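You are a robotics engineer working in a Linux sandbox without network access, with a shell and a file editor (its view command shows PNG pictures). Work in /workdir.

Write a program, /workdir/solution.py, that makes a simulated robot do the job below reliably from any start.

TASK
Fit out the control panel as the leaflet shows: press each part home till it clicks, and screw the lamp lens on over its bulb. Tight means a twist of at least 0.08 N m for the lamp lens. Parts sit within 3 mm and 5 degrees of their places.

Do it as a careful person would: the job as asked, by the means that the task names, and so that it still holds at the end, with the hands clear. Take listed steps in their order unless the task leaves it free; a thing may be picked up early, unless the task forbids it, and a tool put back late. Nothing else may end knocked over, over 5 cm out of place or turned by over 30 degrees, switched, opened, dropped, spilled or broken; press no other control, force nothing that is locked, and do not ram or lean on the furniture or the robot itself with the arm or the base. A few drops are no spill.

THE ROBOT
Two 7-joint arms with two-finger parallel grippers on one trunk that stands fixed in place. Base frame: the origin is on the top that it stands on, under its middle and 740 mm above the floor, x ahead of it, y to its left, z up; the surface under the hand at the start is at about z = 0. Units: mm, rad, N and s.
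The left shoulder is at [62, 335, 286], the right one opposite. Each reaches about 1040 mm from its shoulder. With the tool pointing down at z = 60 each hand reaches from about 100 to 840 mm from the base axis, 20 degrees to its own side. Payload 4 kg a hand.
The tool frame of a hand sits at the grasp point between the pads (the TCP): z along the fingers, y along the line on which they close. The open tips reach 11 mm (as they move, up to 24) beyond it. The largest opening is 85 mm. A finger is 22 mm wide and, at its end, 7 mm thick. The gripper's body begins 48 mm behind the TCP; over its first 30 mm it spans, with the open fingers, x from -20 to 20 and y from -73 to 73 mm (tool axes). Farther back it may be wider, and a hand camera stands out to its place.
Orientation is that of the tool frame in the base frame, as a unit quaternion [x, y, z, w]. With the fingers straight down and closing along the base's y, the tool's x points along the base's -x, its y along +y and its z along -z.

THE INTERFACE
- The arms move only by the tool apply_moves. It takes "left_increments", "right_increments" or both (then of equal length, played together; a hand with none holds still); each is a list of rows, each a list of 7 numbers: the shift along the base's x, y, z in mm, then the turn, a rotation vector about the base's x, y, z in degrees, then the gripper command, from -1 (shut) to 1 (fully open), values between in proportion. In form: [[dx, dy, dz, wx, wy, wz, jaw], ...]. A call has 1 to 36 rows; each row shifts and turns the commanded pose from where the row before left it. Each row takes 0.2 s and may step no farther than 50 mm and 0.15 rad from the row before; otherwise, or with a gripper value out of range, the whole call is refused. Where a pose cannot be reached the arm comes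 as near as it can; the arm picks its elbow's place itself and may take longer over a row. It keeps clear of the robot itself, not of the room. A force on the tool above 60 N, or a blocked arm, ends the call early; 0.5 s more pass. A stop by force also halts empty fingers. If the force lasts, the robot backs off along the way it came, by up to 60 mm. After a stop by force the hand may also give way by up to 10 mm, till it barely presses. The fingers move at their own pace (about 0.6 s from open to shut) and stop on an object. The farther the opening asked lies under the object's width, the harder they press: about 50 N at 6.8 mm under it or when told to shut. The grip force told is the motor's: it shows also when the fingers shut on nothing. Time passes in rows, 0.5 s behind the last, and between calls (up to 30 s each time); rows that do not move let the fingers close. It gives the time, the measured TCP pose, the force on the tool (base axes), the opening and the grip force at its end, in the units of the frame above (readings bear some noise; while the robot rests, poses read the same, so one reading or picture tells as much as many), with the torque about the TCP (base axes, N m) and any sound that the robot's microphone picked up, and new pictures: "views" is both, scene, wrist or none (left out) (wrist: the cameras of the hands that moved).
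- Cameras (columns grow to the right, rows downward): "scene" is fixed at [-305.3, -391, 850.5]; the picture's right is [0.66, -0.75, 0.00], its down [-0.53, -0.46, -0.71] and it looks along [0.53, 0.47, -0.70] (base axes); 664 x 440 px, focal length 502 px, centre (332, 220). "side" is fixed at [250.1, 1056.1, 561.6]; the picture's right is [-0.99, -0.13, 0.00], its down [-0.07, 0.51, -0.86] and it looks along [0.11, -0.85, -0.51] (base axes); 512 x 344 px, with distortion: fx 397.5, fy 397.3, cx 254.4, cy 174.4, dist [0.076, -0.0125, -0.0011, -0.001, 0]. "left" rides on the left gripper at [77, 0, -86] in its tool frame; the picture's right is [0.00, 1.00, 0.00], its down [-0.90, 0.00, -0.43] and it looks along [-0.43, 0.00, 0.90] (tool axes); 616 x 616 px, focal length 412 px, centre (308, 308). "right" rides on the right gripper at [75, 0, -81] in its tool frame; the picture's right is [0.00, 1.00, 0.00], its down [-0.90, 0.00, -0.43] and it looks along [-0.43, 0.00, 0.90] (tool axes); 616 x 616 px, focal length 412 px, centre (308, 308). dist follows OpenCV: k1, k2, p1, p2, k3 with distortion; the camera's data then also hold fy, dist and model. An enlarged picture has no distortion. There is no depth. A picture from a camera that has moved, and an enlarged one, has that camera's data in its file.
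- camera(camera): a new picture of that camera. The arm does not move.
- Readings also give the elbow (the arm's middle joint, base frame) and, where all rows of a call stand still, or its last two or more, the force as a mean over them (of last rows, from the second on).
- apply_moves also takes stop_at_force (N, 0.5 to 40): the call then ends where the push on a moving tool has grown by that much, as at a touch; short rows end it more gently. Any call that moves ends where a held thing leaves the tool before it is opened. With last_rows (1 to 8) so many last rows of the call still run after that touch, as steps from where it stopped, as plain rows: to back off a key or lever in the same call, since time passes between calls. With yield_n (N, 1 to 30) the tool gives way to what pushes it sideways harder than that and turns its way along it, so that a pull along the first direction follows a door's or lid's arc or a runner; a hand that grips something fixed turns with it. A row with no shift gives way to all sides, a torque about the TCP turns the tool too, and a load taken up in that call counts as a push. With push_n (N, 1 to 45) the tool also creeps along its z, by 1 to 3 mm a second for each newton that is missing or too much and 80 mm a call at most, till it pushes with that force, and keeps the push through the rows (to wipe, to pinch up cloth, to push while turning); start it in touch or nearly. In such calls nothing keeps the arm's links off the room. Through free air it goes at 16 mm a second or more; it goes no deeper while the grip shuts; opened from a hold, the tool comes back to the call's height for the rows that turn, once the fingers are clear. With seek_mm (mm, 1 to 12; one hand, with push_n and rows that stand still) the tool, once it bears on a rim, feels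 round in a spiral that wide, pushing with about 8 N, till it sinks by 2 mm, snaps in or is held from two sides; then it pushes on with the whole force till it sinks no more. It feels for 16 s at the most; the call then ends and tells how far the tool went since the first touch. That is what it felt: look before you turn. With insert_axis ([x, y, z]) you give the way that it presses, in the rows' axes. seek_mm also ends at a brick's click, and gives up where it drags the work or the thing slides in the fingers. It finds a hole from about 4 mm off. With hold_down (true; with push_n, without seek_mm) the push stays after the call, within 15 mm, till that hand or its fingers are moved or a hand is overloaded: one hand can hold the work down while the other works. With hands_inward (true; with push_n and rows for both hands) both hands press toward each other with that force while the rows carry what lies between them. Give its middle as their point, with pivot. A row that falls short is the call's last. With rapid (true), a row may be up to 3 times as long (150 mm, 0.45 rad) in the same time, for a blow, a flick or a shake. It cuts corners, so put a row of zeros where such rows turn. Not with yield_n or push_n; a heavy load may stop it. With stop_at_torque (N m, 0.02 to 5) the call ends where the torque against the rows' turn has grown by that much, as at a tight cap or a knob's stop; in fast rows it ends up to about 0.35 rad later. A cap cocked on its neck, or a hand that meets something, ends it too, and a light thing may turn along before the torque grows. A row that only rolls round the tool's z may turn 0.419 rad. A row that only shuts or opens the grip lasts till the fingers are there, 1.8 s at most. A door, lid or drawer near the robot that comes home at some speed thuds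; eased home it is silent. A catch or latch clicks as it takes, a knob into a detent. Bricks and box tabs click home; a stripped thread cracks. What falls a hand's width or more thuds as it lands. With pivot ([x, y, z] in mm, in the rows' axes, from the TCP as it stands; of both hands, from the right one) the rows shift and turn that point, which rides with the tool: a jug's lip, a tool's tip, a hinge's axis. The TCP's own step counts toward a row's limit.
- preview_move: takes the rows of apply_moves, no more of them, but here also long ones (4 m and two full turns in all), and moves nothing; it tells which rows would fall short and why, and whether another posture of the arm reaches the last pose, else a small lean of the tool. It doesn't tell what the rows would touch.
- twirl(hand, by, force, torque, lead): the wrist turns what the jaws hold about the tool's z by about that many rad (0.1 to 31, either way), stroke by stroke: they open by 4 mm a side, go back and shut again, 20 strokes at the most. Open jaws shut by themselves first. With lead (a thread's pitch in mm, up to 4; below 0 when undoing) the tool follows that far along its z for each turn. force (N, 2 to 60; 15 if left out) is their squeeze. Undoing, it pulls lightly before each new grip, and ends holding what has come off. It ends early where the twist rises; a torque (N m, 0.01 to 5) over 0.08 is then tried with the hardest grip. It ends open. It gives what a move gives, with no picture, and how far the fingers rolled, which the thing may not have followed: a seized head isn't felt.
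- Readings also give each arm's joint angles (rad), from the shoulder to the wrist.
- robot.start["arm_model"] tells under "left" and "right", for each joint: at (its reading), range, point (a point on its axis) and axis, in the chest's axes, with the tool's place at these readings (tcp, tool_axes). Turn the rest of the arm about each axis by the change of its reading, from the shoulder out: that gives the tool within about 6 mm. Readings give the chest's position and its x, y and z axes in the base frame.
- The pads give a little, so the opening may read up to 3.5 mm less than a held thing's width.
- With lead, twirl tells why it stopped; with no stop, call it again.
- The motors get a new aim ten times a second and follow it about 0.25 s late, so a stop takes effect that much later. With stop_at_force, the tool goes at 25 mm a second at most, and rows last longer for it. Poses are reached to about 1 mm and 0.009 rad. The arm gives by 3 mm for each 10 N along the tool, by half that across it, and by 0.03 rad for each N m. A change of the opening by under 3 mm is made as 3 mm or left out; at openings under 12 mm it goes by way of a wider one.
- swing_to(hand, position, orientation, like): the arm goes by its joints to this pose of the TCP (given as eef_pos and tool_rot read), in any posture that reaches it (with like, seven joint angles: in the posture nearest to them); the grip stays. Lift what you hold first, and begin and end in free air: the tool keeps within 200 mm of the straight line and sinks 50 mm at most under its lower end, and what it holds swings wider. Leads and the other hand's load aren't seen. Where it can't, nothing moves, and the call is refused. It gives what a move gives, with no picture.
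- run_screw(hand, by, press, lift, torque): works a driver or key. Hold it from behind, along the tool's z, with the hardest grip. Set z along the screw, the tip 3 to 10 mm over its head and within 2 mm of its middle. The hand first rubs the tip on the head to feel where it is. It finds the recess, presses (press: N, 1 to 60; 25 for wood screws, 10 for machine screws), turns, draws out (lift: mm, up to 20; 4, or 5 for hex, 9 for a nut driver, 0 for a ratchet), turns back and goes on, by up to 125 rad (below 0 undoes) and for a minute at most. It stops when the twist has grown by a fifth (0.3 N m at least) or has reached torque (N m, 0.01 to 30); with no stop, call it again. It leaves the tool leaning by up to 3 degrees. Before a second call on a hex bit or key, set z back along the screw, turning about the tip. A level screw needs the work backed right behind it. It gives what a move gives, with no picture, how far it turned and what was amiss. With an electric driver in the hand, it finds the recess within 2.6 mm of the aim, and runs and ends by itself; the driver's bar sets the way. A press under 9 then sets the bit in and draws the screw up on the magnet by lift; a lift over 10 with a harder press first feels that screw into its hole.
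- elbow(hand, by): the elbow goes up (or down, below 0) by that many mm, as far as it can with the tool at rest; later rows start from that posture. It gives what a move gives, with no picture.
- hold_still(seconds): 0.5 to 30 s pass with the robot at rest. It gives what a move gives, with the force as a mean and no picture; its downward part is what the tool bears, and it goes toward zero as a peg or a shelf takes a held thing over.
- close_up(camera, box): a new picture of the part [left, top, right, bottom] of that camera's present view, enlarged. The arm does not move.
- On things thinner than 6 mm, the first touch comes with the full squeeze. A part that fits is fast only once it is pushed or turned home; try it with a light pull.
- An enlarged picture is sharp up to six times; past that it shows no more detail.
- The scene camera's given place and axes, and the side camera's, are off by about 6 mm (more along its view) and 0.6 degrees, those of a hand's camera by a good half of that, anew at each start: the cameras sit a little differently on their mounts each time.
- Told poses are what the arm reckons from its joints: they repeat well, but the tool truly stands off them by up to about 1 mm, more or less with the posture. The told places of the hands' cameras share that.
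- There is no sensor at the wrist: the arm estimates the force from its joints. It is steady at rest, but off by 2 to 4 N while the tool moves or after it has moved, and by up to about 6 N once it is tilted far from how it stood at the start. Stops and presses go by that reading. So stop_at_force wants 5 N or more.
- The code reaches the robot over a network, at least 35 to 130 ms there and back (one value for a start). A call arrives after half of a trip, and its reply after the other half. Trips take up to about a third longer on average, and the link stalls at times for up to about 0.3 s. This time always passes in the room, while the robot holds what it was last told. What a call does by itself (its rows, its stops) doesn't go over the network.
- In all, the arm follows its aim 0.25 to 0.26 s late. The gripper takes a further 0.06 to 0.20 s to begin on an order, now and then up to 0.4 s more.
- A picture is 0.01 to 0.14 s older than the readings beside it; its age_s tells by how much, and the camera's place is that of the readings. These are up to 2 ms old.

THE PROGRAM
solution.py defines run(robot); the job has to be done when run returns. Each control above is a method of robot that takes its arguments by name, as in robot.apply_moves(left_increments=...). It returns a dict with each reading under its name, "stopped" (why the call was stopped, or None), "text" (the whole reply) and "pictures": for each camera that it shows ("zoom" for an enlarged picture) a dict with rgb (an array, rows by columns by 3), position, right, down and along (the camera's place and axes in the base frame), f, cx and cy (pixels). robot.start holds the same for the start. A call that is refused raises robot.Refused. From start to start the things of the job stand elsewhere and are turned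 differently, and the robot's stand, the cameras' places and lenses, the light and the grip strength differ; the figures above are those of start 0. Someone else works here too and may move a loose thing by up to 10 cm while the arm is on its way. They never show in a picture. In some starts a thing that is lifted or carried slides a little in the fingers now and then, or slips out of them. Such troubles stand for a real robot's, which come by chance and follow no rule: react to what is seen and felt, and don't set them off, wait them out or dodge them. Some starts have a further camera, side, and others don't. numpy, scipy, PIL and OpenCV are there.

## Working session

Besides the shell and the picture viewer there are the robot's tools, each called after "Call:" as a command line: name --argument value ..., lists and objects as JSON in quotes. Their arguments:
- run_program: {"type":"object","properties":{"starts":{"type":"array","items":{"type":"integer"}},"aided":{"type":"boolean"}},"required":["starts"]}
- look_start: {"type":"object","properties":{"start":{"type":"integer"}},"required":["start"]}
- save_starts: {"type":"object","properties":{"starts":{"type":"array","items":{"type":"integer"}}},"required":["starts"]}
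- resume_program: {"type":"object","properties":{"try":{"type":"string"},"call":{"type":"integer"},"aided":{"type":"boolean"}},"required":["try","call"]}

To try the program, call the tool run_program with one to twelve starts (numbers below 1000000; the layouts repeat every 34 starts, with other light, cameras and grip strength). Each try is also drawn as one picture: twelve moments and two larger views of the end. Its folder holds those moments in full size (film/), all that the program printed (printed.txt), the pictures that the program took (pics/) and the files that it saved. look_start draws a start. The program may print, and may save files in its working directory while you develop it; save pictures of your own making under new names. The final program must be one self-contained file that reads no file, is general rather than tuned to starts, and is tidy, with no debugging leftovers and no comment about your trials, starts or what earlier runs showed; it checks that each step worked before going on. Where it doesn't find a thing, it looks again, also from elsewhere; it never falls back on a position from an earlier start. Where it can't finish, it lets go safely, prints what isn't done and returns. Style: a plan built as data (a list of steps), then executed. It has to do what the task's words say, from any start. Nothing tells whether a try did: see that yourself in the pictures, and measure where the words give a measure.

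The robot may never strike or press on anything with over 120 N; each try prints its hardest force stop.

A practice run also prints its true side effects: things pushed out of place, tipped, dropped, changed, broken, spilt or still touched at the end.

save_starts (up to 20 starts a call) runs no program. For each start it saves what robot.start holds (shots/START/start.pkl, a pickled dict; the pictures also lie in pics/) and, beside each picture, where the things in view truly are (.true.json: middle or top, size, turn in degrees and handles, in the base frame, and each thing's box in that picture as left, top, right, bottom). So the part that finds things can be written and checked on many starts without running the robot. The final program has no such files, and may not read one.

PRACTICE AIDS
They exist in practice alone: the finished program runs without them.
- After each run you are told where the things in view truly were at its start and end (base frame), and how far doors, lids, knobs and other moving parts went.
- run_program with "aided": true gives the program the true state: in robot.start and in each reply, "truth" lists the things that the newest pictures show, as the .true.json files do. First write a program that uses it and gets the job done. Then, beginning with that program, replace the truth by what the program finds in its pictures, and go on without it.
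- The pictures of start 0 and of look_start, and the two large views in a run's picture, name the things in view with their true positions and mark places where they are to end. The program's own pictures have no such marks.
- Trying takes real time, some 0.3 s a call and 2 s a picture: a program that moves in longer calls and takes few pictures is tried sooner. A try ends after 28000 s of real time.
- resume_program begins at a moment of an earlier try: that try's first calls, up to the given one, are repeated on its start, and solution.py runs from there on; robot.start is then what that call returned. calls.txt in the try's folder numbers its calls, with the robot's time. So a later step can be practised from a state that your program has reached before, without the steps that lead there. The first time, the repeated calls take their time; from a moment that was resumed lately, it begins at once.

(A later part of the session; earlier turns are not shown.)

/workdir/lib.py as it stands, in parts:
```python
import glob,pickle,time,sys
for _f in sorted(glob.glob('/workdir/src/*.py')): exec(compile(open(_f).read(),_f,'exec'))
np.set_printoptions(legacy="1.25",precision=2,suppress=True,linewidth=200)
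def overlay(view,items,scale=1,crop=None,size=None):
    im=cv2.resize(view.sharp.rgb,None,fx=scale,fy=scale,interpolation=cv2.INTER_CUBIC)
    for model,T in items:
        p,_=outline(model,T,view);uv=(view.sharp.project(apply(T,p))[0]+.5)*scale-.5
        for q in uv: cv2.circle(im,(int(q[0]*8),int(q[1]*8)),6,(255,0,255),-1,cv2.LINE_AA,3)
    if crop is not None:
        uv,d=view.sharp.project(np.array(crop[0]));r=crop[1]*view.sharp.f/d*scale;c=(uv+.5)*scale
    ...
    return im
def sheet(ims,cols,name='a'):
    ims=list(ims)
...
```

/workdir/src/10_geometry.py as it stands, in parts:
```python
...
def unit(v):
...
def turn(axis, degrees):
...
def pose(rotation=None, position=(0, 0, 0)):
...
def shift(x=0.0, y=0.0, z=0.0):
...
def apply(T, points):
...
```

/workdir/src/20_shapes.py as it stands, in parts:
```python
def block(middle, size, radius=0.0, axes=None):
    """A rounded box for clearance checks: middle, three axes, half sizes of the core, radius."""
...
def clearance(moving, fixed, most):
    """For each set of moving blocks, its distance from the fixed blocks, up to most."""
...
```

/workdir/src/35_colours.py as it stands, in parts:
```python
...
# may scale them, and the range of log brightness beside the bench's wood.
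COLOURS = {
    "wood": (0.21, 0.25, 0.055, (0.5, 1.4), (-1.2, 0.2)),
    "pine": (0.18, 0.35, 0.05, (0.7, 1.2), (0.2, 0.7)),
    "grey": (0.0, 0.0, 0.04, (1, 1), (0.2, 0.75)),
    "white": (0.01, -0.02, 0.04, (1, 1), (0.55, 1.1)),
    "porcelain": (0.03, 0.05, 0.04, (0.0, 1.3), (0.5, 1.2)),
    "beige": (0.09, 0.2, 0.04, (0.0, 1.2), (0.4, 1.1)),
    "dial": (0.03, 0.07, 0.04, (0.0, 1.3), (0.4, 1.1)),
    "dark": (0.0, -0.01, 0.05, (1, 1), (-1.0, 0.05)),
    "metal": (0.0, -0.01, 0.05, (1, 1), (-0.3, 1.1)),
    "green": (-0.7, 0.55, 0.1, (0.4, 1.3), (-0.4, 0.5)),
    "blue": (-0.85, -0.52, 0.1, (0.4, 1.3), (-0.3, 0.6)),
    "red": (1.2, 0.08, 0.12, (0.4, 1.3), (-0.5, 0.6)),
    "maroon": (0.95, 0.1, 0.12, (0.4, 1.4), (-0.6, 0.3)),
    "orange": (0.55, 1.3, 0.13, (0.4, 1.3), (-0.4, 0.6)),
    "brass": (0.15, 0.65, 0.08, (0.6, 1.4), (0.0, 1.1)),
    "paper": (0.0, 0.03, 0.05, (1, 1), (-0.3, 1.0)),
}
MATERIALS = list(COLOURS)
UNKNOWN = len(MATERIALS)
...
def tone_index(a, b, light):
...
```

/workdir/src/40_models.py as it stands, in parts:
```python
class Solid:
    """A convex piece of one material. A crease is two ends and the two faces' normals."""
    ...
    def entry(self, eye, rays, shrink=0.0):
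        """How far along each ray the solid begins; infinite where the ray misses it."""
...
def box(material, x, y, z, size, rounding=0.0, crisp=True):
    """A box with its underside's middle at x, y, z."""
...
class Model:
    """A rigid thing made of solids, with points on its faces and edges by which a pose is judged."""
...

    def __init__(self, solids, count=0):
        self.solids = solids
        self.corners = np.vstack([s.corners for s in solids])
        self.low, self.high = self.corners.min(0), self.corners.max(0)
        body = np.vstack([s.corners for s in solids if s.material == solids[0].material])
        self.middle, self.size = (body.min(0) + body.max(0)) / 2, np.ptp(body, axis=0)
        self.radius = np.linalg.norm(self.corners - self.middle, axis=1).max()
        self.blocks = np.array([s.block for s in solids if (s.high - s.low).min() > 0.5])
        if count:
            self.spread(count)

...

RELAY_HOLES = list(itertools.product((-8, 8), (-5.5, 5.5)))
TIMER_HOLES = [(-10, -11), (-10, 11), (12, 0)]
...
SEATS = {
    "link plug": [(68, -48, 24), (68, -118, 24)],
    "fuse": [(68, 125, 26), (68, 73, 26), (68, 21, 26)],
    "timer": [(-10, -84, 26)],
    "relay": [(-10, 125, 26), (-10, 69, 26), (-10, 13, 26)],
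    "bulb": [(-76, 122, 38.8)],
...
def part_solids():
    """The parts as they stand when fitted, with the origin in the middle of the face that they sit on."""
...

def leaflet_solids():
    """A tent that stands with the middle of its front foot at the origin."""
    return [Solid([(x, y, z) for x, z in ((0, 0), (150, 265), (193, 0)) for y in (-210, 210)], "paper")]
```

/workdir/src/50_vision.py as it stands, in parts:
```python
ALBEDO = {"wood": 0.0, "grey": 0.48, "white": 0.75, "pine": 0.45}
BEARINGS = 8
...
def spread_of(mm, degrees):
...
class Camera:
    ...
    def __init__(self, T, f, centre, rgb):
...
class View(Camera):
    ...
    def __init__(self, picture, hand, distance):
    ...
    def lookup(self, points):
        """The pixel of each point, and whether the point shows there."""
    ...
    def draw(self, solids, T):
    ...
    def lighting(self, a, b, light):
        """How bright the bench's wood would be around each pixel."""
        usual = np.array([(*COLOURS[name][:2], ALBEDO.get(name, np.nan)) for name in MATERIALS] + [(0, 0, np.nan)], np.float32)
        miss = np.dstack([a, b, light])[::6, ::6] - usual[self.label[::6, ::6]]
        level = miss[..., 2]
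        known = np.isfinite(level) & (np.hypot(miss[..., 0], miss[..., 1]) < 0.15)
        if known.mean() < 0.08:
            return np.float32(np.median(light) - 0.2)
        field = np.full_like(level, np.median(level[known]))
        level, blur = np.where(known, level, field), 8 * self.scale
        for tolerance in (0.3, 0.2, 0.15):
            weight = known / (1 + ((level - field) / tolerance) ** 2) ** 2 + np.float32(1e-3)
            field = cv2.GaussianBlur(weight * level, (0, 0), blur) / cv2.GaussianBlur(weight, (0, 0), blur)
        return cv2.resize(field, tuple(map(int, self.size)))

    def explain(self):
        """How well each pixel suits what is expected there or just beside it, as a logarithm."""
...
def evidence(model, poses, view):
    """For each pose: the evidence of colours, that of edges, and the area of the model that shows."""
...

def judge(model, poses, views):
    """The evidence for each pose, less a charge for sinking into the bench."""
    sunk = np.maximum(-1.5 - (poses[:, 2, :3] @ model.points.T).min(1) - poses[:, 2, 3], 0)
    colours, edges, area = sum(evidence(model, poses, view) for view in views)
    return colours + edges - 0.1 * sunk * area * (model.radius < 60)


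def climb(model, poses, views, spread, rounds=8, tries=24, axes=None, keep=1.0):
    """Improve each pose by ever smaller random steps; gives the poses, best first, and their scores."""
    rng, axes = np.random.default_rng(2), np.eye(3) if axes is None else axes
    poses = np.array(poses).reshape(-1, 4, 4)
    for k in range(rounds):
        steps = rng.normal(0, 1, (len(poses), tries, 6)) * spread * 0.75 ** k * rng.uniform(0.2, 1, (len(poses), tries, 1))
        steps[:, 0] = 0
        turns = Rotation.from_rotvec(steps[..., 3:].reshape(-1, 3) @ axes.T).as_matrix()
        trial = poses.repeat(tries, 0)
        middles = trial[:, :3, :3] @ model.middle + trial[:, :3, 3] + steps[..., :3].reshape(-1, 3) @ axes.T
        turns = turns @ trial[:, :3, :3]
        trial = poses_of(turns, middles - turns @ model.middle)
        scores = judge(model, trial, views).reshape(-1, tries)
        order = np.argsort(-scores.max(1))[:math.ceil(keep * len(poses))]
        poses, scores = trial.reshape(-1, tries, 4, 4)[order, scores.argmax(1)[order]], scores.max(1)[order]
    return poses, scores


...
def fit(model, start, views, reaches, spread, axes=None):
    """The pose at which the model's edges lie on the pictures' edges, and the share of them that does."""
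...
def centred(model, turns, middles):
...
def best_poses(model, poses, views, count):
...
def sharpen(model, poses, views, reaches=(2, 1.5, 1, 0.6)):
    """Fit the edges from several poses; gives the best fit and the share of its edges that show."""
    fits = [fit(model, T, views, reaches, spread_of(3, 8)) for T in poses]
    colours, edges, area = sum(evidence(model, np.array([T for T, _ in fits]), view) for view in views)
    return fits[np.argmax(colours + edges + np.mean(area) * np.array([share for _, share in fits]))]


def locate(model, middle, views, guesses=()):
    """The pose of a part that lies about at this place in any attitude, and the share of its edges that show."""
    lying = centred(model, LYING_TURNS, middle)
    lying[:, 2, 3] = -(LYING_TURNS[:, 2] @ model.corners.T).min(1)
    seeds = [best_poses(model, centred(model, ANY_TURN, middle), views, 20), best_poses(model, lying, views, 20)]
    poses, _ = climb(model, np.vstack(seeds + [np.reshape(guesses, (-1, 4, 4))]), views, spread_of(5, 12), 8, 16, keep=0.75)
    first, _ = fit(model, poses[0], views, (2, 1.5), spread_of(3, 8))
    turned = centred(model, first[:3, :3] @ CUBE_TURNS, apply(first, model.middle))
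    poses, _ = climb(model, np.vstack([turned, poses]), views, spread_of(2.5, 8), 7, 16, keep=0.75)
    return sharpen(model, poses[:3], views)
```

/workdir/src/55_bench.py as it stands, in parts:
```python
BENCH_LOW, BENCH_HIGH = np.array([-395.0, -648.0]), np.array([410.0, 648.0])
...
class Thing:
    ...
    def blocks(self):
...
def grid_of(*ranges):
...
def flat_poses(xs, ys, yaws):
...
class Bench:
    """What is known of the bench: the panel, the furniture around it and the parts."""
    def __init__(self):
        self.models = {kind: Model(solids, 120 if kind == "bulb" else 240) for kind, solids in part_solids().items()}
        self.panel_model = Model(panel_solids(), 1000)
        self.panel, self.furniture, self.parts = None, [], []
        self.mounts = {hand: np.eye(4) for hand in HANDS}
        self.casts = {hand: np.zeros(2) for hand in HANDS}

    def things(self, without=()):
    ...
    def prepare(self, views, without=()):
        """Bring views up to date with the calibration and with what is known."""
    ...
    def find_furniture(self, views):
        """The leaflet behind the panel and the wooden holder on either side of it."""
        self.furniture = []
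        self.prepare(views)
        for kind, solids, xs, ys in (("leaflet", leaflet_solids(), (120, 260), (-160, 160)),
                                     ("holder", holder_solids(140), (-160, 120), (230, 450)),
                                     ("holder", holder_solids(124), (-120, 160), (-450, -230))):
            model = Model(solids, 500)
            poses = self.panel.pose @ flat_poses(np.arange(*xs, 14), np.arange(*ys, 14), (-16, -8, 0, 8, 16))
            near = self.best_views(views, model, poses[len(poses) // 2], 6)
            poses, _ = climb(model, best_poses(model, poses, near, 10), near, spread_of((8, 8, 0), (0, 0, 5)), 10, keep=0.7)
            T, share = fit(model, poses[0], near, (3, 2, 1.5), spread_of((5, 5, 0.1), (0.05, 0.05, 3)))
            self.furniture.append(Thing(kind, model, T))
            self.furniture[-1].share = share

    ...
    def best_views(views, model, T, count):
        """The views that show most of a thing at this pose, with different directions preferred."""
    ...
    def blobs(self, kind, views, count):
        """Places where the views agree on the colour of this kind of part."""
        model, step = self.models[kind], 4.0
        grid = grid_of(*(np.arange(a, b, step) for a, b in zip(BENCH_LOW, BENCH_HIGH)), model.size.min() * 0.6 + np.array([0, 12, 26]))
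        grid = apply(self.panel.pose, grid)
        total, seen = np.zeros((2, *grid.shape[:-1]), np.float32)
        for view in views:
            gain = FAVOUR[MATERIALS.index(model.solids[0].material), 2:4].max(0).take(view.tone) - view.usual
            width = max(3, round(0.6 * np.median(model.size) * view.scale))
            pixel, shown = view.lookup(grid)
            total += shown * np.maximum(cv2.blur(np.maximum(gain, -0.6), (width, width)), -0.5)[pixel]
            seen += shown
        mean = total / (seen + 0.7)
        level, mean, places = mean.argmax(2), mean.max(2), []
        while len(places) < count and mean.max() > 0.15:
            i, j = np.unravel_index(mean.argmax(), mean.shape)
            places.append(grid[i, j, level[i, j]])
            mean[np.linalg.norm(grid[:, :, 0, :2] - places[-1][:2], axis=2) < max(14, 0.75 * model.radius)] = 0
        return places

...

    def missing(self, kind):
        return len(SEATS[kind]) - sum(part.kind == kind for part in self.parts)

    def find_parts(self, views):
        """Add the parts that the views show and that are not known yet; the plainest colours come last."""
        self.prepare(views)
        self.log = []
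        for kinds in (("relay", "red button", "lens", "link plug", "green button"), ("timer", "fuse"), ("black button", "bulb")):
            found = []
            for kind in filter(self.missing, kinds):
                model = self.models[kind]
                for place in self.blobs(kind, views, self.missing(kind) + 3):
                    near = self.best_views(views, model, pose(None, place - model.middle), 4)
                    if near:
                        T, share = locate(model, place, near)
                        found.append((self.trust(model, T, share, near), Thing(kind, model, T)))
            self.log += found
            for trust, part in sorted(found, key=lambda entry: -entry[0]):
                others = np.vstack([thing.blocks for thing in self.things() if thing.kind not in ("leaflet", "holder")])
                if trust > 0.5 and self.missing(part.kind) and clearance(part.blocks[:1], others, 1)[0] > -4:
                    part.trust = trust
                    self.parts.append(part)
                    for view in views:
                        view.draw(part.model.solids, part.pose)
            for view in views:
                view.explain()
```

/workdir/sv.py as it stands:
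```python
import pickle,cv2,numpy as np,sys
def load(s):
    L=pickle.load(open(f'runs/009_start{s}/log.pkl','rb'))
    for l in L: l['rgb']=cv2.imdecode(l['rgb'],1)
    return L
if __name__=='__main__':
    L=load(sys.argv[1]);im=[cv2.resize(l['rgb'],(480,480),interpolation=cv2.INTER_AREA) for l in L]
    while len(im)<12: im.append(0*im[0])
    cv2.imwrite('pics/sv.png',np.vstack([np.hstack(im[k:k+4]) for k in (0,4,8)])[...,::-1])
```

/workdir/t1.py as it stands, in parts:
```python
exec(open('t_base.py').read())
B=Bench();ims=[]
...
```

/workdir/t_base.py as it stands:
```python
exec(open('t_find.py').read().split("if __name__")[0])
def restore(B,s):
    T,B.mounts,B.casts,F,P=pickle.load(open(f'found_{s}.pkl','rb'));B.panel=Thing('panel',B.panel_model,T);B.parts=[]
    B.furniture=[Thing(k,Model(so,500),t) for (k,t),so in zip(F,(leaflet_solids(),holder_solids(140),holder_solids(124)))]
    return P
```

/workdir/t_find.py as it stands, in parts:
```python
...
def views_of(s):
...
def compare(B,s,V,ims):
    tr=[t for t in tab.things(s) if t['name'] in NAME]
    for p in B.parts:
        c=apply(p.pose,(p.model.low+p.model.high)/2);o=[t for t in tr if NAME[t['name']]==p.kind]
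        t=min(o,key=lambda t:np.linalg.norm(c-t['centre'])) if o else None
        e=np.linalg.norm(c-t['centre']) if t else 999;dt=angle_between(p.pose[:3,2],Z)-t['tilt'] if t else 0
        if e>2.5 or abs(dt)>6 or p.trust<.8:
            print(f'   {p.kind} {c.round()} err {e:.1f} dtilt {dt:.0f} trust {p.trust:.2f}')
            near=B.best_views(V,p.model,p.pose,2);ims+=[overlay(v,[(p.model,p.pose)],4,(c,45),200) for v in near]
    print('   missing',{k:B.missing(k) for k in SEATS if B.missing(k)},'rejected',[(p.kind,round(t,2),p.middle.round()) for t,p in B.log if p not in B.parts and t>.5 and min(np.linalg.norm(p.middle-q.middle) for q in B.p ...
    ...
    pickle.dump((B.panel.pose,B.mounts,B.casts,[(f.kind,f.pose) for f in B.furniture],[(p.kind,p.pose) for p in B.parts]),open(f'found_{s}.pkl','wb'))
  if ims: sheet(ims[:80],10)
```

View /workdir/pics/a.png

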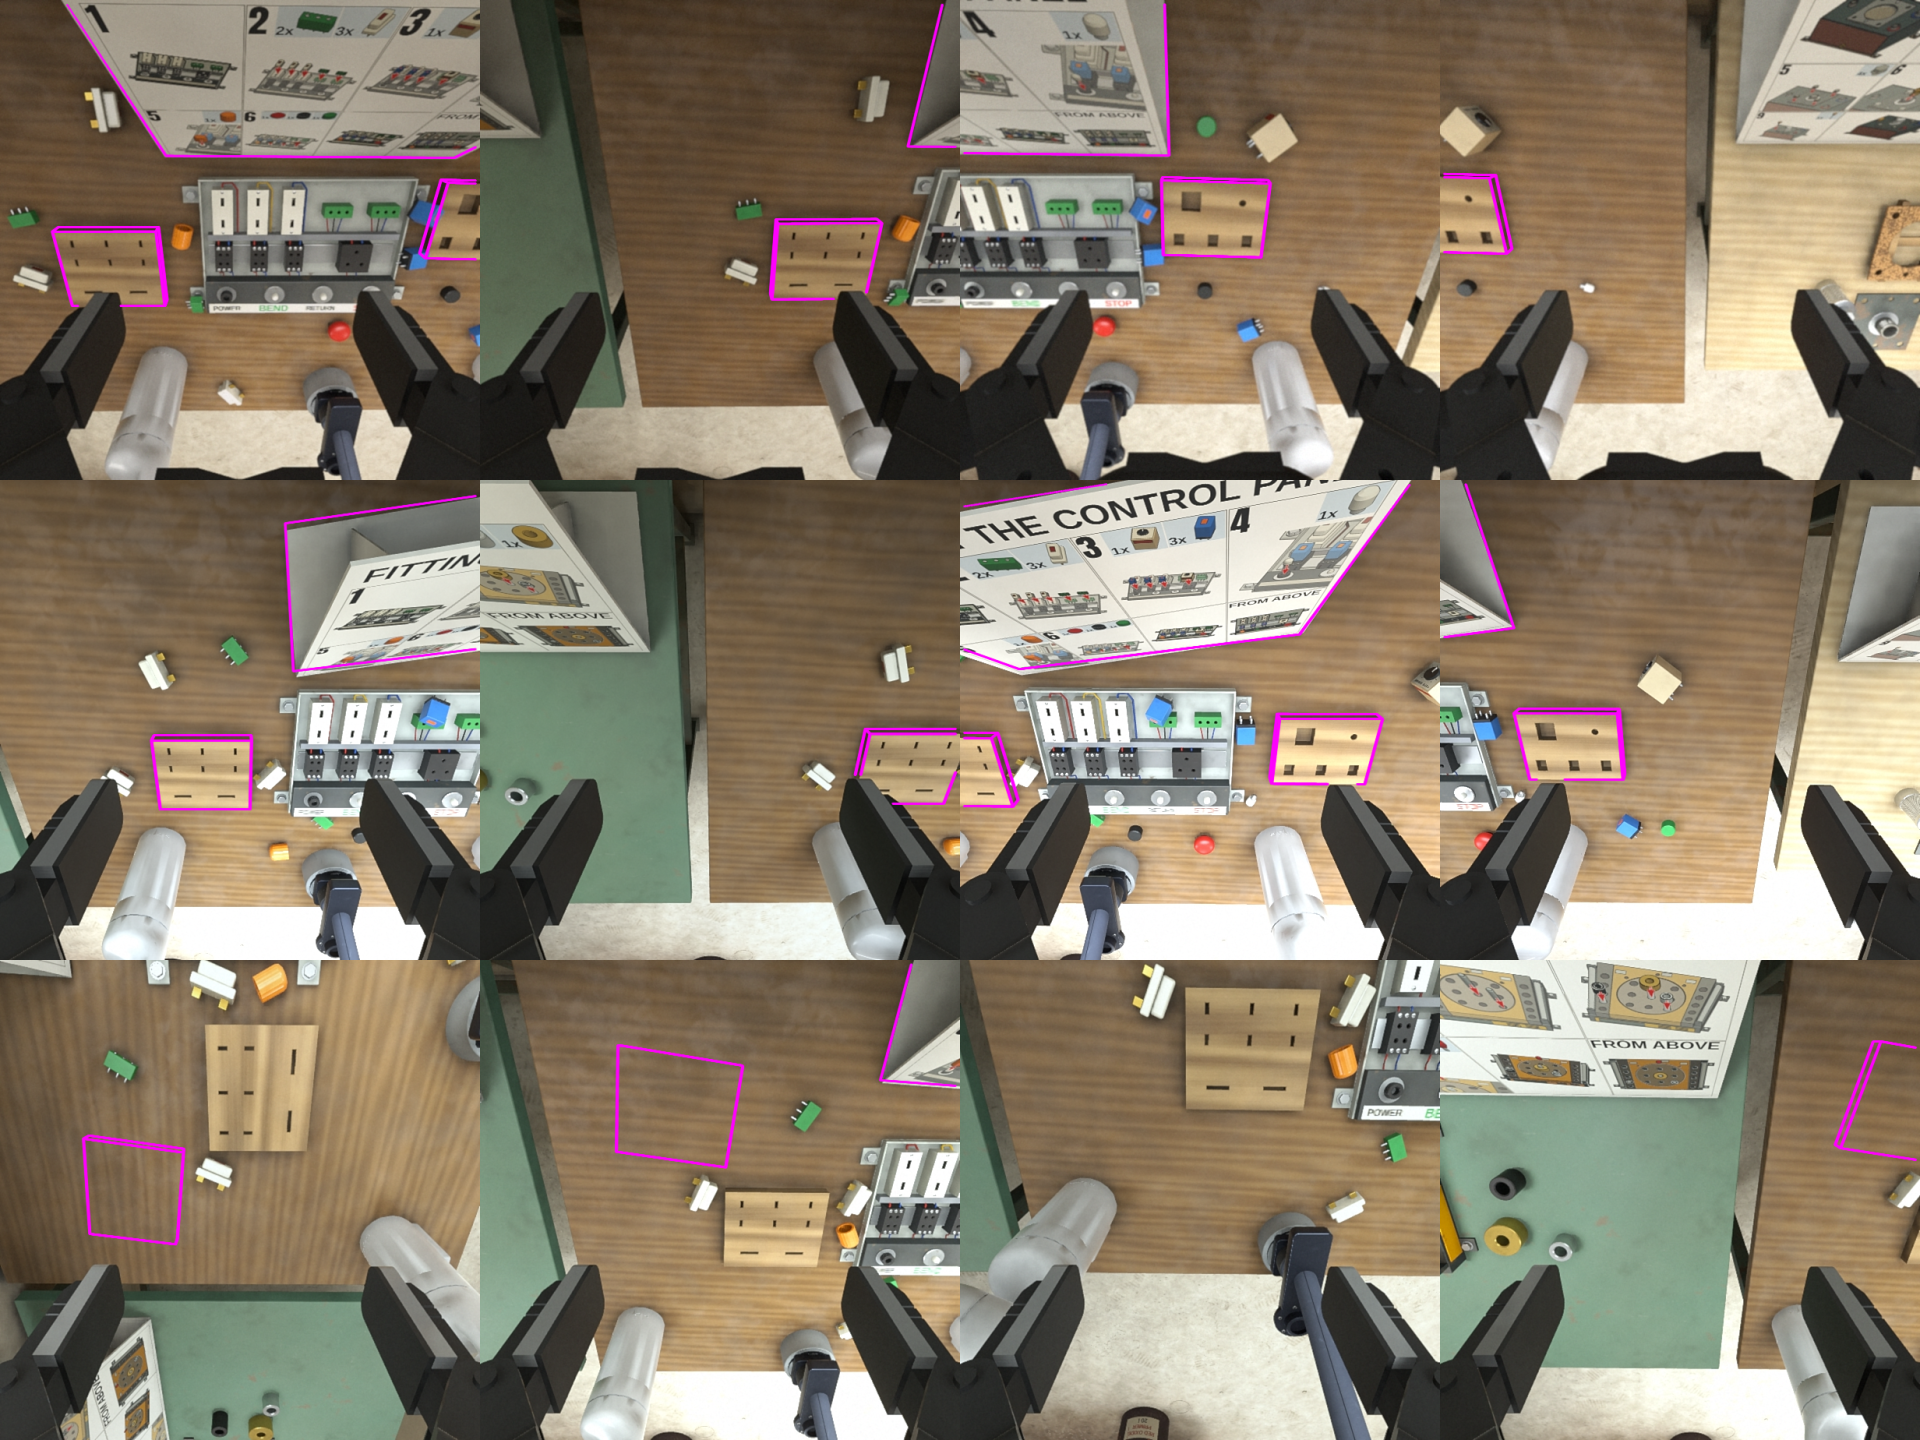

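```bash
cd /workdir && cat > t_col.py <<'E'
exec(open('t_base.py').read())
B=Bench();S={}
for s in (0,1,6,7,9,14,16,18,24,28):
    V=views_of(s);P=restore(B,s);B.parts=[Thing(k,B.models[k],T) for k,T in P if not(k=='bulb' and s in(1,7))];B.prepare(V)
    for v in V:
        n=len(LIGHTS);tone=np.dstack([HUES[v.tone//n//len(HUES)],HUES[v.tone//n%len(HUES)],LIGHTS[v.tone%n]])
        k=cv2.erode((v.label==0).astype('u1'),np.ones((15,15)))>0;S.setdefault(('bench','wood',3),[]).append(tone[k][::50])
        for t in B.things():
            m=t.model;p=apply(t.pose,m.points);nn=m.normals@t.pose[:3,:3].T;px,ok=v.lookup(p);ok&=(unit(v.eye-p)*nn).sum(1)>.3
            ok&=v.label[px]==m.materials
            for d in ((1,0),(0,1),(-1,0),(0,-1)): ok&=v.label[np.clip(px[0]+d[0],0,615),np.clip(px[1]+d[1],0,615)]==m.materials
            sh=sum(nn[:,2]>x for x in SLOPES)
            for mat in set(m.materials[ok]):
                for q in range(4): S.setdefault((t.kind,MATERIALS[mat],q),[]).append(tone[px][ok&(m.materials==mat)&(sh==q)])
for k in sorted(S,key=lambda k:(k[1],k[0],-k[2])):
    x=np.vstack(S[k])
    if len(x)<60: continue
    su=SUITS[MATERIALS.index(k[1]),k[2]].take(tone_index(*x.T))
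    print(f'{k[0][:6]:6} {k[1][:6]:6} {k[2]} {len(x):6}',*[' '.join(f'{y:5.2f}' for y in np.percentile(x[:,i],[7,50,93]))+' |' for i in range(3)],f'{su.mean():.2f}')
E
python3 t_col.py
```

```text
timer  beige  3    974 -0.03  0.03  0.10 |  0.00  0.10  0.17 |  0.50  0.60  0.90 | 0.85
timer  beige  1    530  0.13  0.13  0.17 |  0.17  0.21  0.25 |  0.00  0.20  0.30 | 0.87
relay  blue   3   4038 -0.61 -0.53 -0.25 | -0.46 -0.34 -0.17 |  0.20  0.30  0.40 | 0.74
relay  blue   2    644 -0.61 -0.46 -0.10 | -0.46 -0.40 -0.25 |  0.00  0.20  0.30 | 0.59
relay  blue   1   1839 -0.53 -0.40  0.25 | -0.46 -0.40 -0.06 | -0.50 -0.30  0.00 | 0.32
fuse   brass  3    230  0.03  0.21  0.21 |  0.34  0.53  0.70 | -0.10  0.10  0.70 | 0.72
black  dark   3   2270  0.00  0.03  0.10 | -0.03  0.00  0.06 | -0.50 -0.30  0.00 | 0.76
black  dark   2    478  0.00  0.06  0.17 | -0.03  0.03  0.13 | -0.80 -0.50 -0.20 | 0.64
black  dark   1   1211  0.03  0.10  0.21 |  0.00  0.06  0.21 | -1.20 -1.00 -0.60 | 0.56
panel  dark   3   6634  0.00  0.03  0.06 | -0.03  0.00  0.03 | -1.00 -0.30  0.10 | 0.74
panel  dark   1    913 -0.03  0.00  0.06 | -0.06  0.00  0.03 | -1.00 -0.60 -0.20 | 0.72
relay  dark   3    414 -0.25 -0.03  0.03 | -0.29 -0.13 -0.03 | -0.60 -0.40  0.00 | 0.24
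relay  dark   1    651 -0.03  0.03  0.13 | -0.17 -0.03  0.06 | -1.20 -0.90 -0.30 | 0.46
green  green  3   2288 -0.80 -0.70 -0.40 |  0.29  0.46  0.53 |  0.00  0.00  0.20 | 0.86
green  green  2    550 -0.70 -0.61 -0.34 |  0.40  0.46  0.53 | -0.30 -0.10  0.10 | 0.89
green  green  1   1162 -0.80 -0.70 -0.21 |  0.46  0.61  0.61 | -0.80 -0.60 -0.30 | 0.86
link p green  3   4186 -0.70 -0.61 -0.40 |  0.29  0.46  0.53 |  0.00  0.10  0.30 | 0.91
link p green  2    311 -0.70 -0.53 -0.40 |  0.34  0.46  0.53 | -0.40 -0.10  0.10 | 0.95
link p green  1   1428 -0.70 -0.53 -0.21 |  0.29  0.53  0.61 | -0.70 -0.50  0.00 | 0.90
panel  green  3    121 -0.61 -0.40 -0.29 |  0.21  0.34  0.46 | -0.10  0.10  0.30 | 0.95
panel  green  1     81 -0.61 -0.46 -0.34 |  0.29  0.40  0.46 | -0.40 -0.20  0.00 | 0.92
panel  grey   3   4240 -0.03  0.00  0.03 | -0.06  0.00  0.03 | -0.10  0.50  0.60 | 0.74
panel  grey   1    528  0.00  0.00  0.06 | -0.03  0.03  0.06 | -0.10  0.10  0.50 | 0.78
bulb   metal  3    119  0.00  0.03  0.06 | -0.03  0.00  0.00 |  0.30  0.50  1.00 | 0.81
bulb   metal  2     72  0.03  0.06  0.13 |  0.00  0.03  0.10 | -0.20  0.20  0.60 | 0.71
panel  metal  3    492  0.00  0.00  0.03 | -0.03 -0.03  0.00 |  0.20  0.50  1.00 | 0.88
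panel  metal  1    125  0.00  0.00  0.03 | -0.03  0.00  0.00 | -0.10  0.20  0.60 | 0.88
lens   orange 3   1561  0.03  0.40  0.53 |  0.25  0.70  1.03 |  0.10  0.30  0.50 | 0.68
lens   orange 2    956  0.13  0.46  0.53 |  0.46  0.91  1.17 | -0.10  0.10  0.30 | 0.81
lens   orange 1    959  0.34  0.53  0.61 |  0.61  1.03  1.33 | -0.70 -0.30  0.09 | 0.79
leafle paper  2   3265  0.00  0.03  0.06 |  0.00  0.03  0.10 | -0.10  0.60  0.80 | 0.74
leafle paper  1    460  0.03  0.06  0.13 |  0.03  0.03  0.13 | -0.40  0.20  0.60 | 0.78
holder pine   3  20842  0.17  0.21  0.21 |  0.25  0.25  0.29 |  0.10  0.40  0.50 | 0.58
holder pine   1   2089  0.21  0.25  0.25 |  0.25  0.29  0.34 | -0.70 -0.40  0.00 | 0.54
fuse   porcel 3   4686  0.00  0.03  0.03 | -0.03  0.00  0.03 |  0.60  0.80  1.00 | 0.90
fuse   porcel 2    928  0.00  0.03  0.06 |  0.00  0.03  0.10 |  0.30  0.60  0.90 | 0.93
fuse   porcel 1   1975  0.03  0.06  0.13 |  0.03  0.10  0.17 | -0.20  0.20  0.50 | 0.90
red bu red    3   1490  0.61  1.03  1.17 |  0.00  0.10  0.17 | -0.20 -0.10  0.20 | 0.90
red bu red    2   2687  0.61  1.03  1.17 |  0.00  0.10  0.17 | -0.50 -0.20  0.20 | 0.94
red bu red    1    597  0.77  1.17  1.33 |  0.13  0.17  0.25 | -0.70 -0.60 -0.40 | 0.93
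bulb   white  3    458  0.00  0.00  0.03 | -0.03  0.00  0.00 |  0.60  0.90  1.00 | 0.81
bulb   white  2    344  0.00  0.00  0.03 | -0.03  0.00  0.03 |  0.50  0.70  1.00 | 0.86
bulb   white  1    115  0.00  0.03  0.10 | -0.03  0.00  0.06 |  0.10  0.50  1.00 | 0.83
panel  white  3   1978  0.00  0.00  0.03 | -0.03  0.00  0.03 |  0.20  0.80  1.00 | 0.65
panel  white  2     85  0.00  0.03  0.03 |  0.00  0.00  0.03 |  0.50  0.70  1.00 | 0.89
panel  white  1    442  0.00  0.03  0.06 |  0.00  0.06  0.10 | -0.10  0.20  0.60 | 0.71
bench  wood   3 295049  0.21  0.21  0.25 |  0.21  0.25  0.29 | -0.10  0.00  0.10 | 0.90
```

```bash
cd /workdir && python3 - <<'E'
import re
s=open('/workdir/src/35_colours.py').read()
a=s.index('COLOURS = {');b=s.index('MATERIALS =')
s=s[:a]+'''COLOURS = {
    "wood": (0.21, 0.25, 0.05, (0.55, 1.3), (-1.2, 0.1)),
    "pine": (0.2, 0.26, 0.045, (0.7, 1.2), (0.2, 0.6)),
    "grey": (0.0, 0.0, 0.04, (1, 1), (0.15, 0.65)),
    "white": (0.01, 0.0, 0.04, (1, 1), (0.6, 1.2)),
    "porcelain": (0.03, 0.04, 0.04, (0.0, 1.3), (0.55, 1.2)),
    "beige": (0.09, 0.17, 0.04, (0.0, 1.2), (0.45, 1.1)),
    "dial": (0.03, 0.07, 0.04, (0.0, 1.3), (0.4, 1.1)),
    "dark": (0.03, 0.01, 0.05, (0, 1.5), (-0.9, 0.05)),
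    "metal": (0.01, -0.01, 0.05, (1, 1), (-0.1, 1.1)),
    "green": (-0.65, 0.5, 0.1, (0.4, 1.3), (-0.3, 0.4)),
    "blue": (-0.6, -0.44, 0.11, (0.35, 1.5), (-0.1, 0.5)),
    "red": (1.1, 0.1, 0.1, (0.4, 1.3), (-0.4, 0.4)),
    "maroon": (0.9, 0.1, 0.12, (0.35, 1.4), (-0.6, 0.3)),
    "orange": (0.46, 0.95, 0.11, (0.45, 1.5), (-0.1, 0.6)),
    "brass": (0.18, 0.6, 0.07, (0.65, 1.4), (-0.1, 1.0)),
    "paper": (0.0, 0.03, 0.05, (1, 1), (-0.1, 0.9)),
}
'''+s[b:]
open('/workdir/src/35_colours.py','w').write(s)
s=open('/workdir/src/50_vision.py').read()
s=s.replace('"pine": 0.45}','"pine": 0.4}')
s=s.replace('''        level, blur = np.where(known, level, field), 8 * self.scale
        for tolerance in (0.3, 0.2, 0.15):
            weight''','''        level = np.where(known, level, field)
        for tolerance, blur in ((0.3, 22 * self.scale), (0.15, 14 * self.scale), (0.1, 8 * self.scale)):
            weight''')
open('/workdir/src/50_vision.py','w').write(s)
s=open('/workdir/src/40_models.py').read()
a=s.index('def leaflet_solids')
s=s[:a]+'''def leaflet_solids():
    """A sheet that leans back over a base, with the middle of its foot at the origin."""
    sheet = [(x + dx, y, z) for x, z in ((0, 0), (LEAFLET_TOP[0], LEAFLET_TOP[2])) for y in (-210, 210) for dx in (0, 2)]
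    return [Solid(sheet, "paper"), box("paper", 97, 0, 0, (192, 420, 1))]
'''
s=s.replace('RELAY_HOLES =','LEAFLET_TOP = np.array([150.0, 0.0, 265.0])\nRELAY_HOLES =',1)
open('/workdir/src/40_models.py','w').write(s)
E
cat > t1.py <<'E'
exec(open('t_base.py').read())
B=Bench()
for s in (0,5,6,14,16,28):
    V=views_of(s);restore(B,s);B.furniture=[];B.prepare(V)
    t=[t for t in tab.things(s) if t['name']=='leaflet' and abs(t['centre'][1])<400][0]
    T0=pose(turn(Z,t['yaw']+90),(*t['centre'][:2],0))@shift(-96.5)
    out=[]
    for ax in (144,148,151,154,157,161):
        LEAFLET_TOP[0]=ax;m=Model(leaflet_solids());T,sh=fit(m,T0,V,(4,3,2,1.5),spread_of((3,3,.1),(.05,.05,2)));out.append(round(sh,2))
    print(s,T0[:2,3],T[:2,3],out)
E
python3 t1.py
```

```text
0 [484.5 143. ] [484.16 141.45] [0.71, 0.74, 0.7, 0.68, 0.6, 0.62]
5 [ 501.63 -249.95] [ 502.16 -250.09] [0.82, 0.83, 0.8, 0.78, 0.76, 0.74]
6 [ 438.69 -114.1 ] [ 438.82 -113.09] [0.79, 0.84, 0.84, 0.71, 0.7, 0.73]
14 [487.63 -79.95] [488.13 -80.78] [0.77, 0.81, 0.85, 0.86, 0.81, 0.68]
16 [464.51  77.68] [464.2   75.86] [0.83, 0.81, 0.8, 0.79, 0.62, 0.69]
28 [500.87 136.59] [500.76 134.82] [0.81, 0.82, 0.7, 0.69, 0.69, 0.72]
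```

```bash
cd /workdir && python3 - <<'E'
s=open('/workdir/src/40_models.py').read()
s=s.replace("[150.0, 0.0, 265.0]","[148.0, 0.0, 265.0]")
s=s.replace('''    def __init__(self, solids, count=0):
        self.solids = solids
''','''    def __init__(self, solids, count=0, upright=False):
        self.solids, self.upright = solids, upright
''')
open('/workdir/src/40_models.py','w').write(s)
s=open('/workdir/src/50_vision.py').read()
a=s.index('def judge(');b=s.index('def climb(')
s=s[:a]+'''def judge(model, poses, views):
    """The evidence for each pose, less charges for sinking into the bench and for an unlikely attitude."""
    sunk = np.maximum(-1.5 - (poses[:, 2, :3] @ model.points.T).min(1) - poses[:, 2, 3], 0) * (model.radius < 60)
    colours, edges, area = sum(evidence(model, poses, view) for view in views)
    return colours + edges - area * (0.1 * sunk + 0.15 * model.upright * np.minimum(4 * (1 - poses[:, 2, 2]), 1))


'''+s[b:]
a=s.index('    colours, edges, area = sum(evidence(model, np.array([T for');b=s.index('def locate')
s=s[:a]+'''    scores = judge(model, np.array([T for T, _ in fits]), views)
    return fits[np.argmax(scores + len(views) * model.radius ** 2 * np.array([share for _, share in fits]))]


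'''+s[b:]
open('/workdir/src/50_vision.py','w').write(s)
s=open('/workdir/src/55_bench.py').read()
s=s.replace('''Model(solids, 120 if kind == "bulb" else 240) for kind, solids in part_solids().items()}''','''Model(solids, 120 if kind == "bulb" else 240, "button" in kind)
                       for kind, solids in part_solids().items()}''')
s=s.replace('''            poses = self.panel.pose @ flat_poses(np.arange(*xs, 14), np.arange(*ys, 14), (-16, -8, 0, 8, 16))
            near = self.best_views(views, model, poses[len(poses) // 2], 6)
            poses, _ = climb(model, best_poses(model, poses, near, 10), near, spread_of((8, 8, 0), (0, 0, 5)), 10, keep=0.7)
''','''            poses = self.panel.pose @ flat_poses(np.arange(*xs, 12), np.arange(*ys, 12), (-16, -8, 0, 8, 16))
            near = self.best_views(views, model, self.panel.pose @ shift(np.mean(xs), np.mean(ys)), 5)
            poses, _ = climb(model, best_poses(model, poses, near, 24), near, spread_of((9, 9, 0), (0, 0, 4)), 10, keep=0.8)
''')
s=s.replace('''            gain = FAVOUR[MATERIALS.index(model.solids[0].material), 2:4].max(0).take(view.tone) - view.usual
''','''            gain = FAVOUR[MATERIALS.index(model.solids[0].material), 2:4].max(0).take(view.tone) - view.usual
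''')
s=s.replace('''zip(BENCH_LOW, BENCH_HIGH)), model.size.min() * 0.6 + np.array([0, 12, 26]))''','''zip(BENCH_LOW, BENCH_HIGH - 40)), model.size.min() * 0.7 + np.array([0, 13, 26]))''')
a=s.index('    def missing(')
s=s[:a]+'''    def missing(self, kind):
        return len(SEATS[kind]) - sum(part.kind == kind for part in self.parts)

    def comb(self, kind, views, count):
        """Places in the panel and on the holders where the outline of this kind of part shows best."""
        model, seeds = self.models[kind], []
        for thing in [self.panel] + [thing for thing in self.furniture if thing.kind == "holder"]:
            step = 1.5 + model.radius / 10
            spots = grid_of(*(np.arange(a - 8, b + 8, step) for a, b in zip(thing.model.low[:2], thing.model.high[:2])), [0]).reshape(-1, 3)
            for solid in thing.model.solids:
                spots[(np.abs(spots - solid.block[:3])[:, :2] < (solid.high - solid.low)[:2] / 2 + 2).all(1) & (spots[:, 2] < solid.high[2]), 2] = solid.high[2]
            spots = apply(thing.pose, spots + Z * model.size.min() / 2)
            for tile in np.array_split(spots, 1 + len(spots) // 1500):
                near = self.best_views(views, model, pose(None, tile.mean(0)), 3)
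                turns = np.array([turn(Z, yaw) @ turn(Y, 90) for yaw in range(0, 360, 30)])
                if near:
                    poses = best_poses(model, centred(model, np.tile(turns, (len(tile), 1, 1)), tile.repeat(len(turns), 0)), near, 25)
                    poses, scores = climb(model, poses, near, spread_of(2.5, 12), 6, 16)
                    seeds += [(score / len(near), apply(T, model.middle)) for score, T in zip(scores, poses)]
        places = []
        for _, place in sorted(seeds, key=lambda seed: -seed[0]):
            if len(places) < count and all(np.linalg.norm(place - other) > model.radius for other in places):
                places.append(place)
        return places

    def plausible(self, part):
        """Whether a part rests on something without being inside it."""
        others = self.things([part])
        hard = np.vstack([thing.blocks for thing in others if thing.kind not in ("leaflet", "holder")])
        lowest = apply(part.pose, part.model.corners)[:, 2].min()
        touch = clearance(part.blocks, np.vstack([thing.blocks for thing in others]), 10)[0]
        return clearance(part.blocks[:1], hard, 1)[0] > -4 and min(lowest, touch) < 5

    def find_parts(self, views):
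        """Add the parts that the views show and that are not known yet; the plainest colours come last."""
        self.prepare(views)
        self.log = []
        plain = ("timer", "fuse", "black button", "bulb")
        for kinds, search, least in ((("relay", "red button", "lens", "link plug", "green button"), self.blobs, 0.65),
                                     (plain[:2], self.blobs, 0.7), (plain[2:], self.blobs, 0.85), (plain, self.comb, 0.6)):
            found = []
            for kind in filter(self.missing, kinds):
                model = self.models[kind]
                for place in search(kind, views, self.missing(kind) + 3):
                    near = self.best_views(views, model, pose(None, place - model.middle), 4)
                    if near:
                        T, share = locate(model, place, near)
                        found.append((self.trust(model, T, share, near), Thing(kind, model, T)))
            self.log += found
            for trust, part in sorted(found, key=lambda entry: -entry[0]):
                if trust > least and self.missing(part.kind) and self.plausible(part):
                    part.trust = trust
                    self.parts.append(part)
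                    for view in views:
                        view.draw(part.model.solids, part.pose)
            for view in views:
                view.explain()
'''
open('/workdir/src/55_bench.py','w').write(s)
s=open('/workdir/t_find.py').read()
s=s.replace("e>2.5 or abs(dt)>6 or p.trust<.8","e>3.5 or abs(dt)>8 or p.trust<.9").replace("if ims: sheet(ims[:80],10)","if ims: sheet(ims[:80],10,'f'+sys.argv[1])")
open('/workdir/t_find.py','w').write(s)
E
python3 t_find.py 0 1 5 6 7 9 > o1.txt & python3 t_find.py 12 14 16 18 24 28 > o2.txt; wait; cat o1.txt o2.txt
```

```text
3.845852851867676
0 [320.64 178.5   -0.26] 7 [(array([487., 131.]), 1, 0.36), (array([287., 489.]), 0, 0.98), (array([ 329., -132.]), 0, 0.93)] [ 1.06  1.71  4.    4.21 18.05]
   missing {} rejected [('timer', 0.71, array([ 666., -492.,   33.])), ('fuse', 0.7, array([ 677., -481.,   32.])), ('bulb', 0.99, array([ 664., -466.,   31.])), ('bulb', 0.86, array([ 677., -477.,   33.])), ('bulb', 0.94, array([ 644., -472.,   21.]))]
1 [ 319.87 -120.93   -0.26] 9 [(array([ 479., -183.]), 0, 0.61), (array([285., 189.]), 0, 0.96), (array([ 330., -430.]), 0, 0.9)] [ 1.03  3.07  4.28  3.63 21.32]
   missing {'bulb': 1} rejected [('bulb', 0.55, array([245.,   3.,  17.])), ('bulb', 0.52, array([324.,   6.,  10.])), ('bulb', 0.58, array([ 324., -260.,   18.])), ('bulb', 0.65, array([365., -41.,   6.]))]
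5 [ 320.75 -220.34    0.05] 7 [(array([ 506., -248.]), -3, 0.72), (array([286.,  90.]), 0, 0.98), (array([ 331., -531.]), 0, 0.99)] [ 1.04  0.81  3.58  4.65 19.77]
   red button [  47. -509.   15.] err 3.2 dtilt 177 trust 1.57
   missing {} rejected [('black button', 0.66, array([331.,  25.,  -1.])), ('bulb', 0.55, array([321., -99.,  10.]))]
6 [269.63 -70.19   0.32] 8 [(array([ 442., -124.]), 10, 0.44), (array([235., 240.]), 0, 0.96), (array([ 280., -380.]), 0, 0.96)] [ 1.03  1.08  2.99  3.61 18.87]
   red button [  68. -185.   15.] err 3.1 dtilt 177 trust 1.57
   missing {} rejected [('black button', 0.67, array([  9., 338.,  41.]))]
7 [ 320.43 -119.54   -0.01] 9 [(array([ 515., -153.]), 4, 0.42), (array([286., 191.]), 0, 0.98), (array([ 330., -429.]), 0, 0.92)] [ 0.99  2.6   4.83  3.08 22.32]
   red button [ 131. -261.   15.] err 3.4 dtilt 178 trust 1.57
   bulb [ 362. -217.   12.] err 1.4 dtilt 1 trust 0.63
   missing {} rejected [('bulb', 0.51, array([511.,  62.,   8.]))]
9 [319.36  79.99   0.09] 8 [(array([507., 126.]), 3, 0.68), (array([285., 390.]), 0, 0.95), (array([ 329., -229.]), 0, 0.91)] [ 1.39  3.23  3.94  3.21 19.72]
   red button [ 571. -257.   12.] err 1.3 dtilt 179 trust 1.55
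   bulb [ 106. -169.    9.] err 2.0 dtilt -10 trust 1.00
   missing {'timer': 1} rejected [('timer', 0.57, array([ 155., -295.,   28.])), ('black button', 0.62, array([   2., -332.,   15.]))]
3.894127130508423
12 [319.87 -20.57  -0.25] 8 [(array([528.,  -6.]), -1, 0.77), (array([285., 291.]), 0, 0.92), (array([ 329., -331.]), 0, 0.95)] [ 1.1   1.82  5.39  4.63 23.27]
   relay [321. -67.  20.] err 14.0 dtilt -49 trust 1.01
   bulb [  49. -250.    8.] err 1.5 dtilt -11 trust 1.32
   timer [434. -70.  36.] err 1.3 dtilt 0 trust 0.70
   missing {} rejected [('bulb', 0.87, array([451., -63.,  57.]))]
14 [ 321.09 -121.04   -0.11] 8 [(array([490., -80.]), -4, 0.57), (array([289., 160.]), -6, 0.91), (array([ 330., -431.]), 0, 0.94)] [ 1.41  1.7   4.24  2.68 19.11]
   red button [  69. -419.   15.] err 3.5 dtilt 177 trust 1.54
   green button [ 148. -158.    7.] err 999.0 dtilt 0 trust 1.49
   missing {} rejected [('black button', 0.7, array([ 644., -332.,   24.])), ('black button', 0.81, array([ 639., -338.,   11.])), ('bulb', 0.68, array([296., -47.,   9.]))]
16 [320.09  80.06  -0.21] 7 [(array([472.,  51.]), 4, 0.2), (array([286., 390.]), 0, 0.93), (array([ 366., -201.]), -2, 0.93)] [ 1.28  3.39  3.45  3.04 20.02]
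   black button [ 229. -188.    7.] err 0.9 dtilt 3 trust 0.90
   missing {} rejected [('bulb', 0.79, array([470., -78.,   6.])), ('bulb', 0.78, array([470., -59.,   7.])), ('bulb', 0.8, array([ 469., -115.,    7.]))]
18 [270.8  228.71  -0.02] 8 [(array([464., 282.]), -4, 0.5), (array([236., 539.]), 0, 0.96), (array([264., -80.]), -5, 0.98)] [ 1.28  1.25  3.81  2.74 18.29]
   red button [260.  42.  15.] err 3.6 dtilt 178 trust 1.58
   missing {} rejected [('lens', 0.9, array([-26., 388.,  32.])), ('bulb', 0.54, array([449.,  81.,  11.]))]
24 [ 320.   -220.37   -0.06] 7 [(array([ 509., -192.]), 0, 0.43), (array([288.,  69.]), 3, 0.96), (array([ 330., -531.]), 0, 0.98)] [ 1.13  1.07  4.37  3.62 17.35]
   lens [ 124. -186.   15.] err 999.0 dtilt 0 trust 1.18
   fuse [436. -29.  12.] err 1.3 dtilt 0 trust 0.84
   missing {} rejected []
28 [319.15  79.5    0.13] 8 [(array([500., 137.]), 5, 0.77), (array([285., 390.]), 0, 0.94), (array([ 329., -230.]), 0, 0.98)] [ 1.04  0.9   3.91  3.51 19.07]
   bulb [ 131. -288.    9.] err 999.0 dtilt 0 trust 1.14
   missing {} rejected [('black button', 0.55, array([388.,  99.,  10.]))]
```

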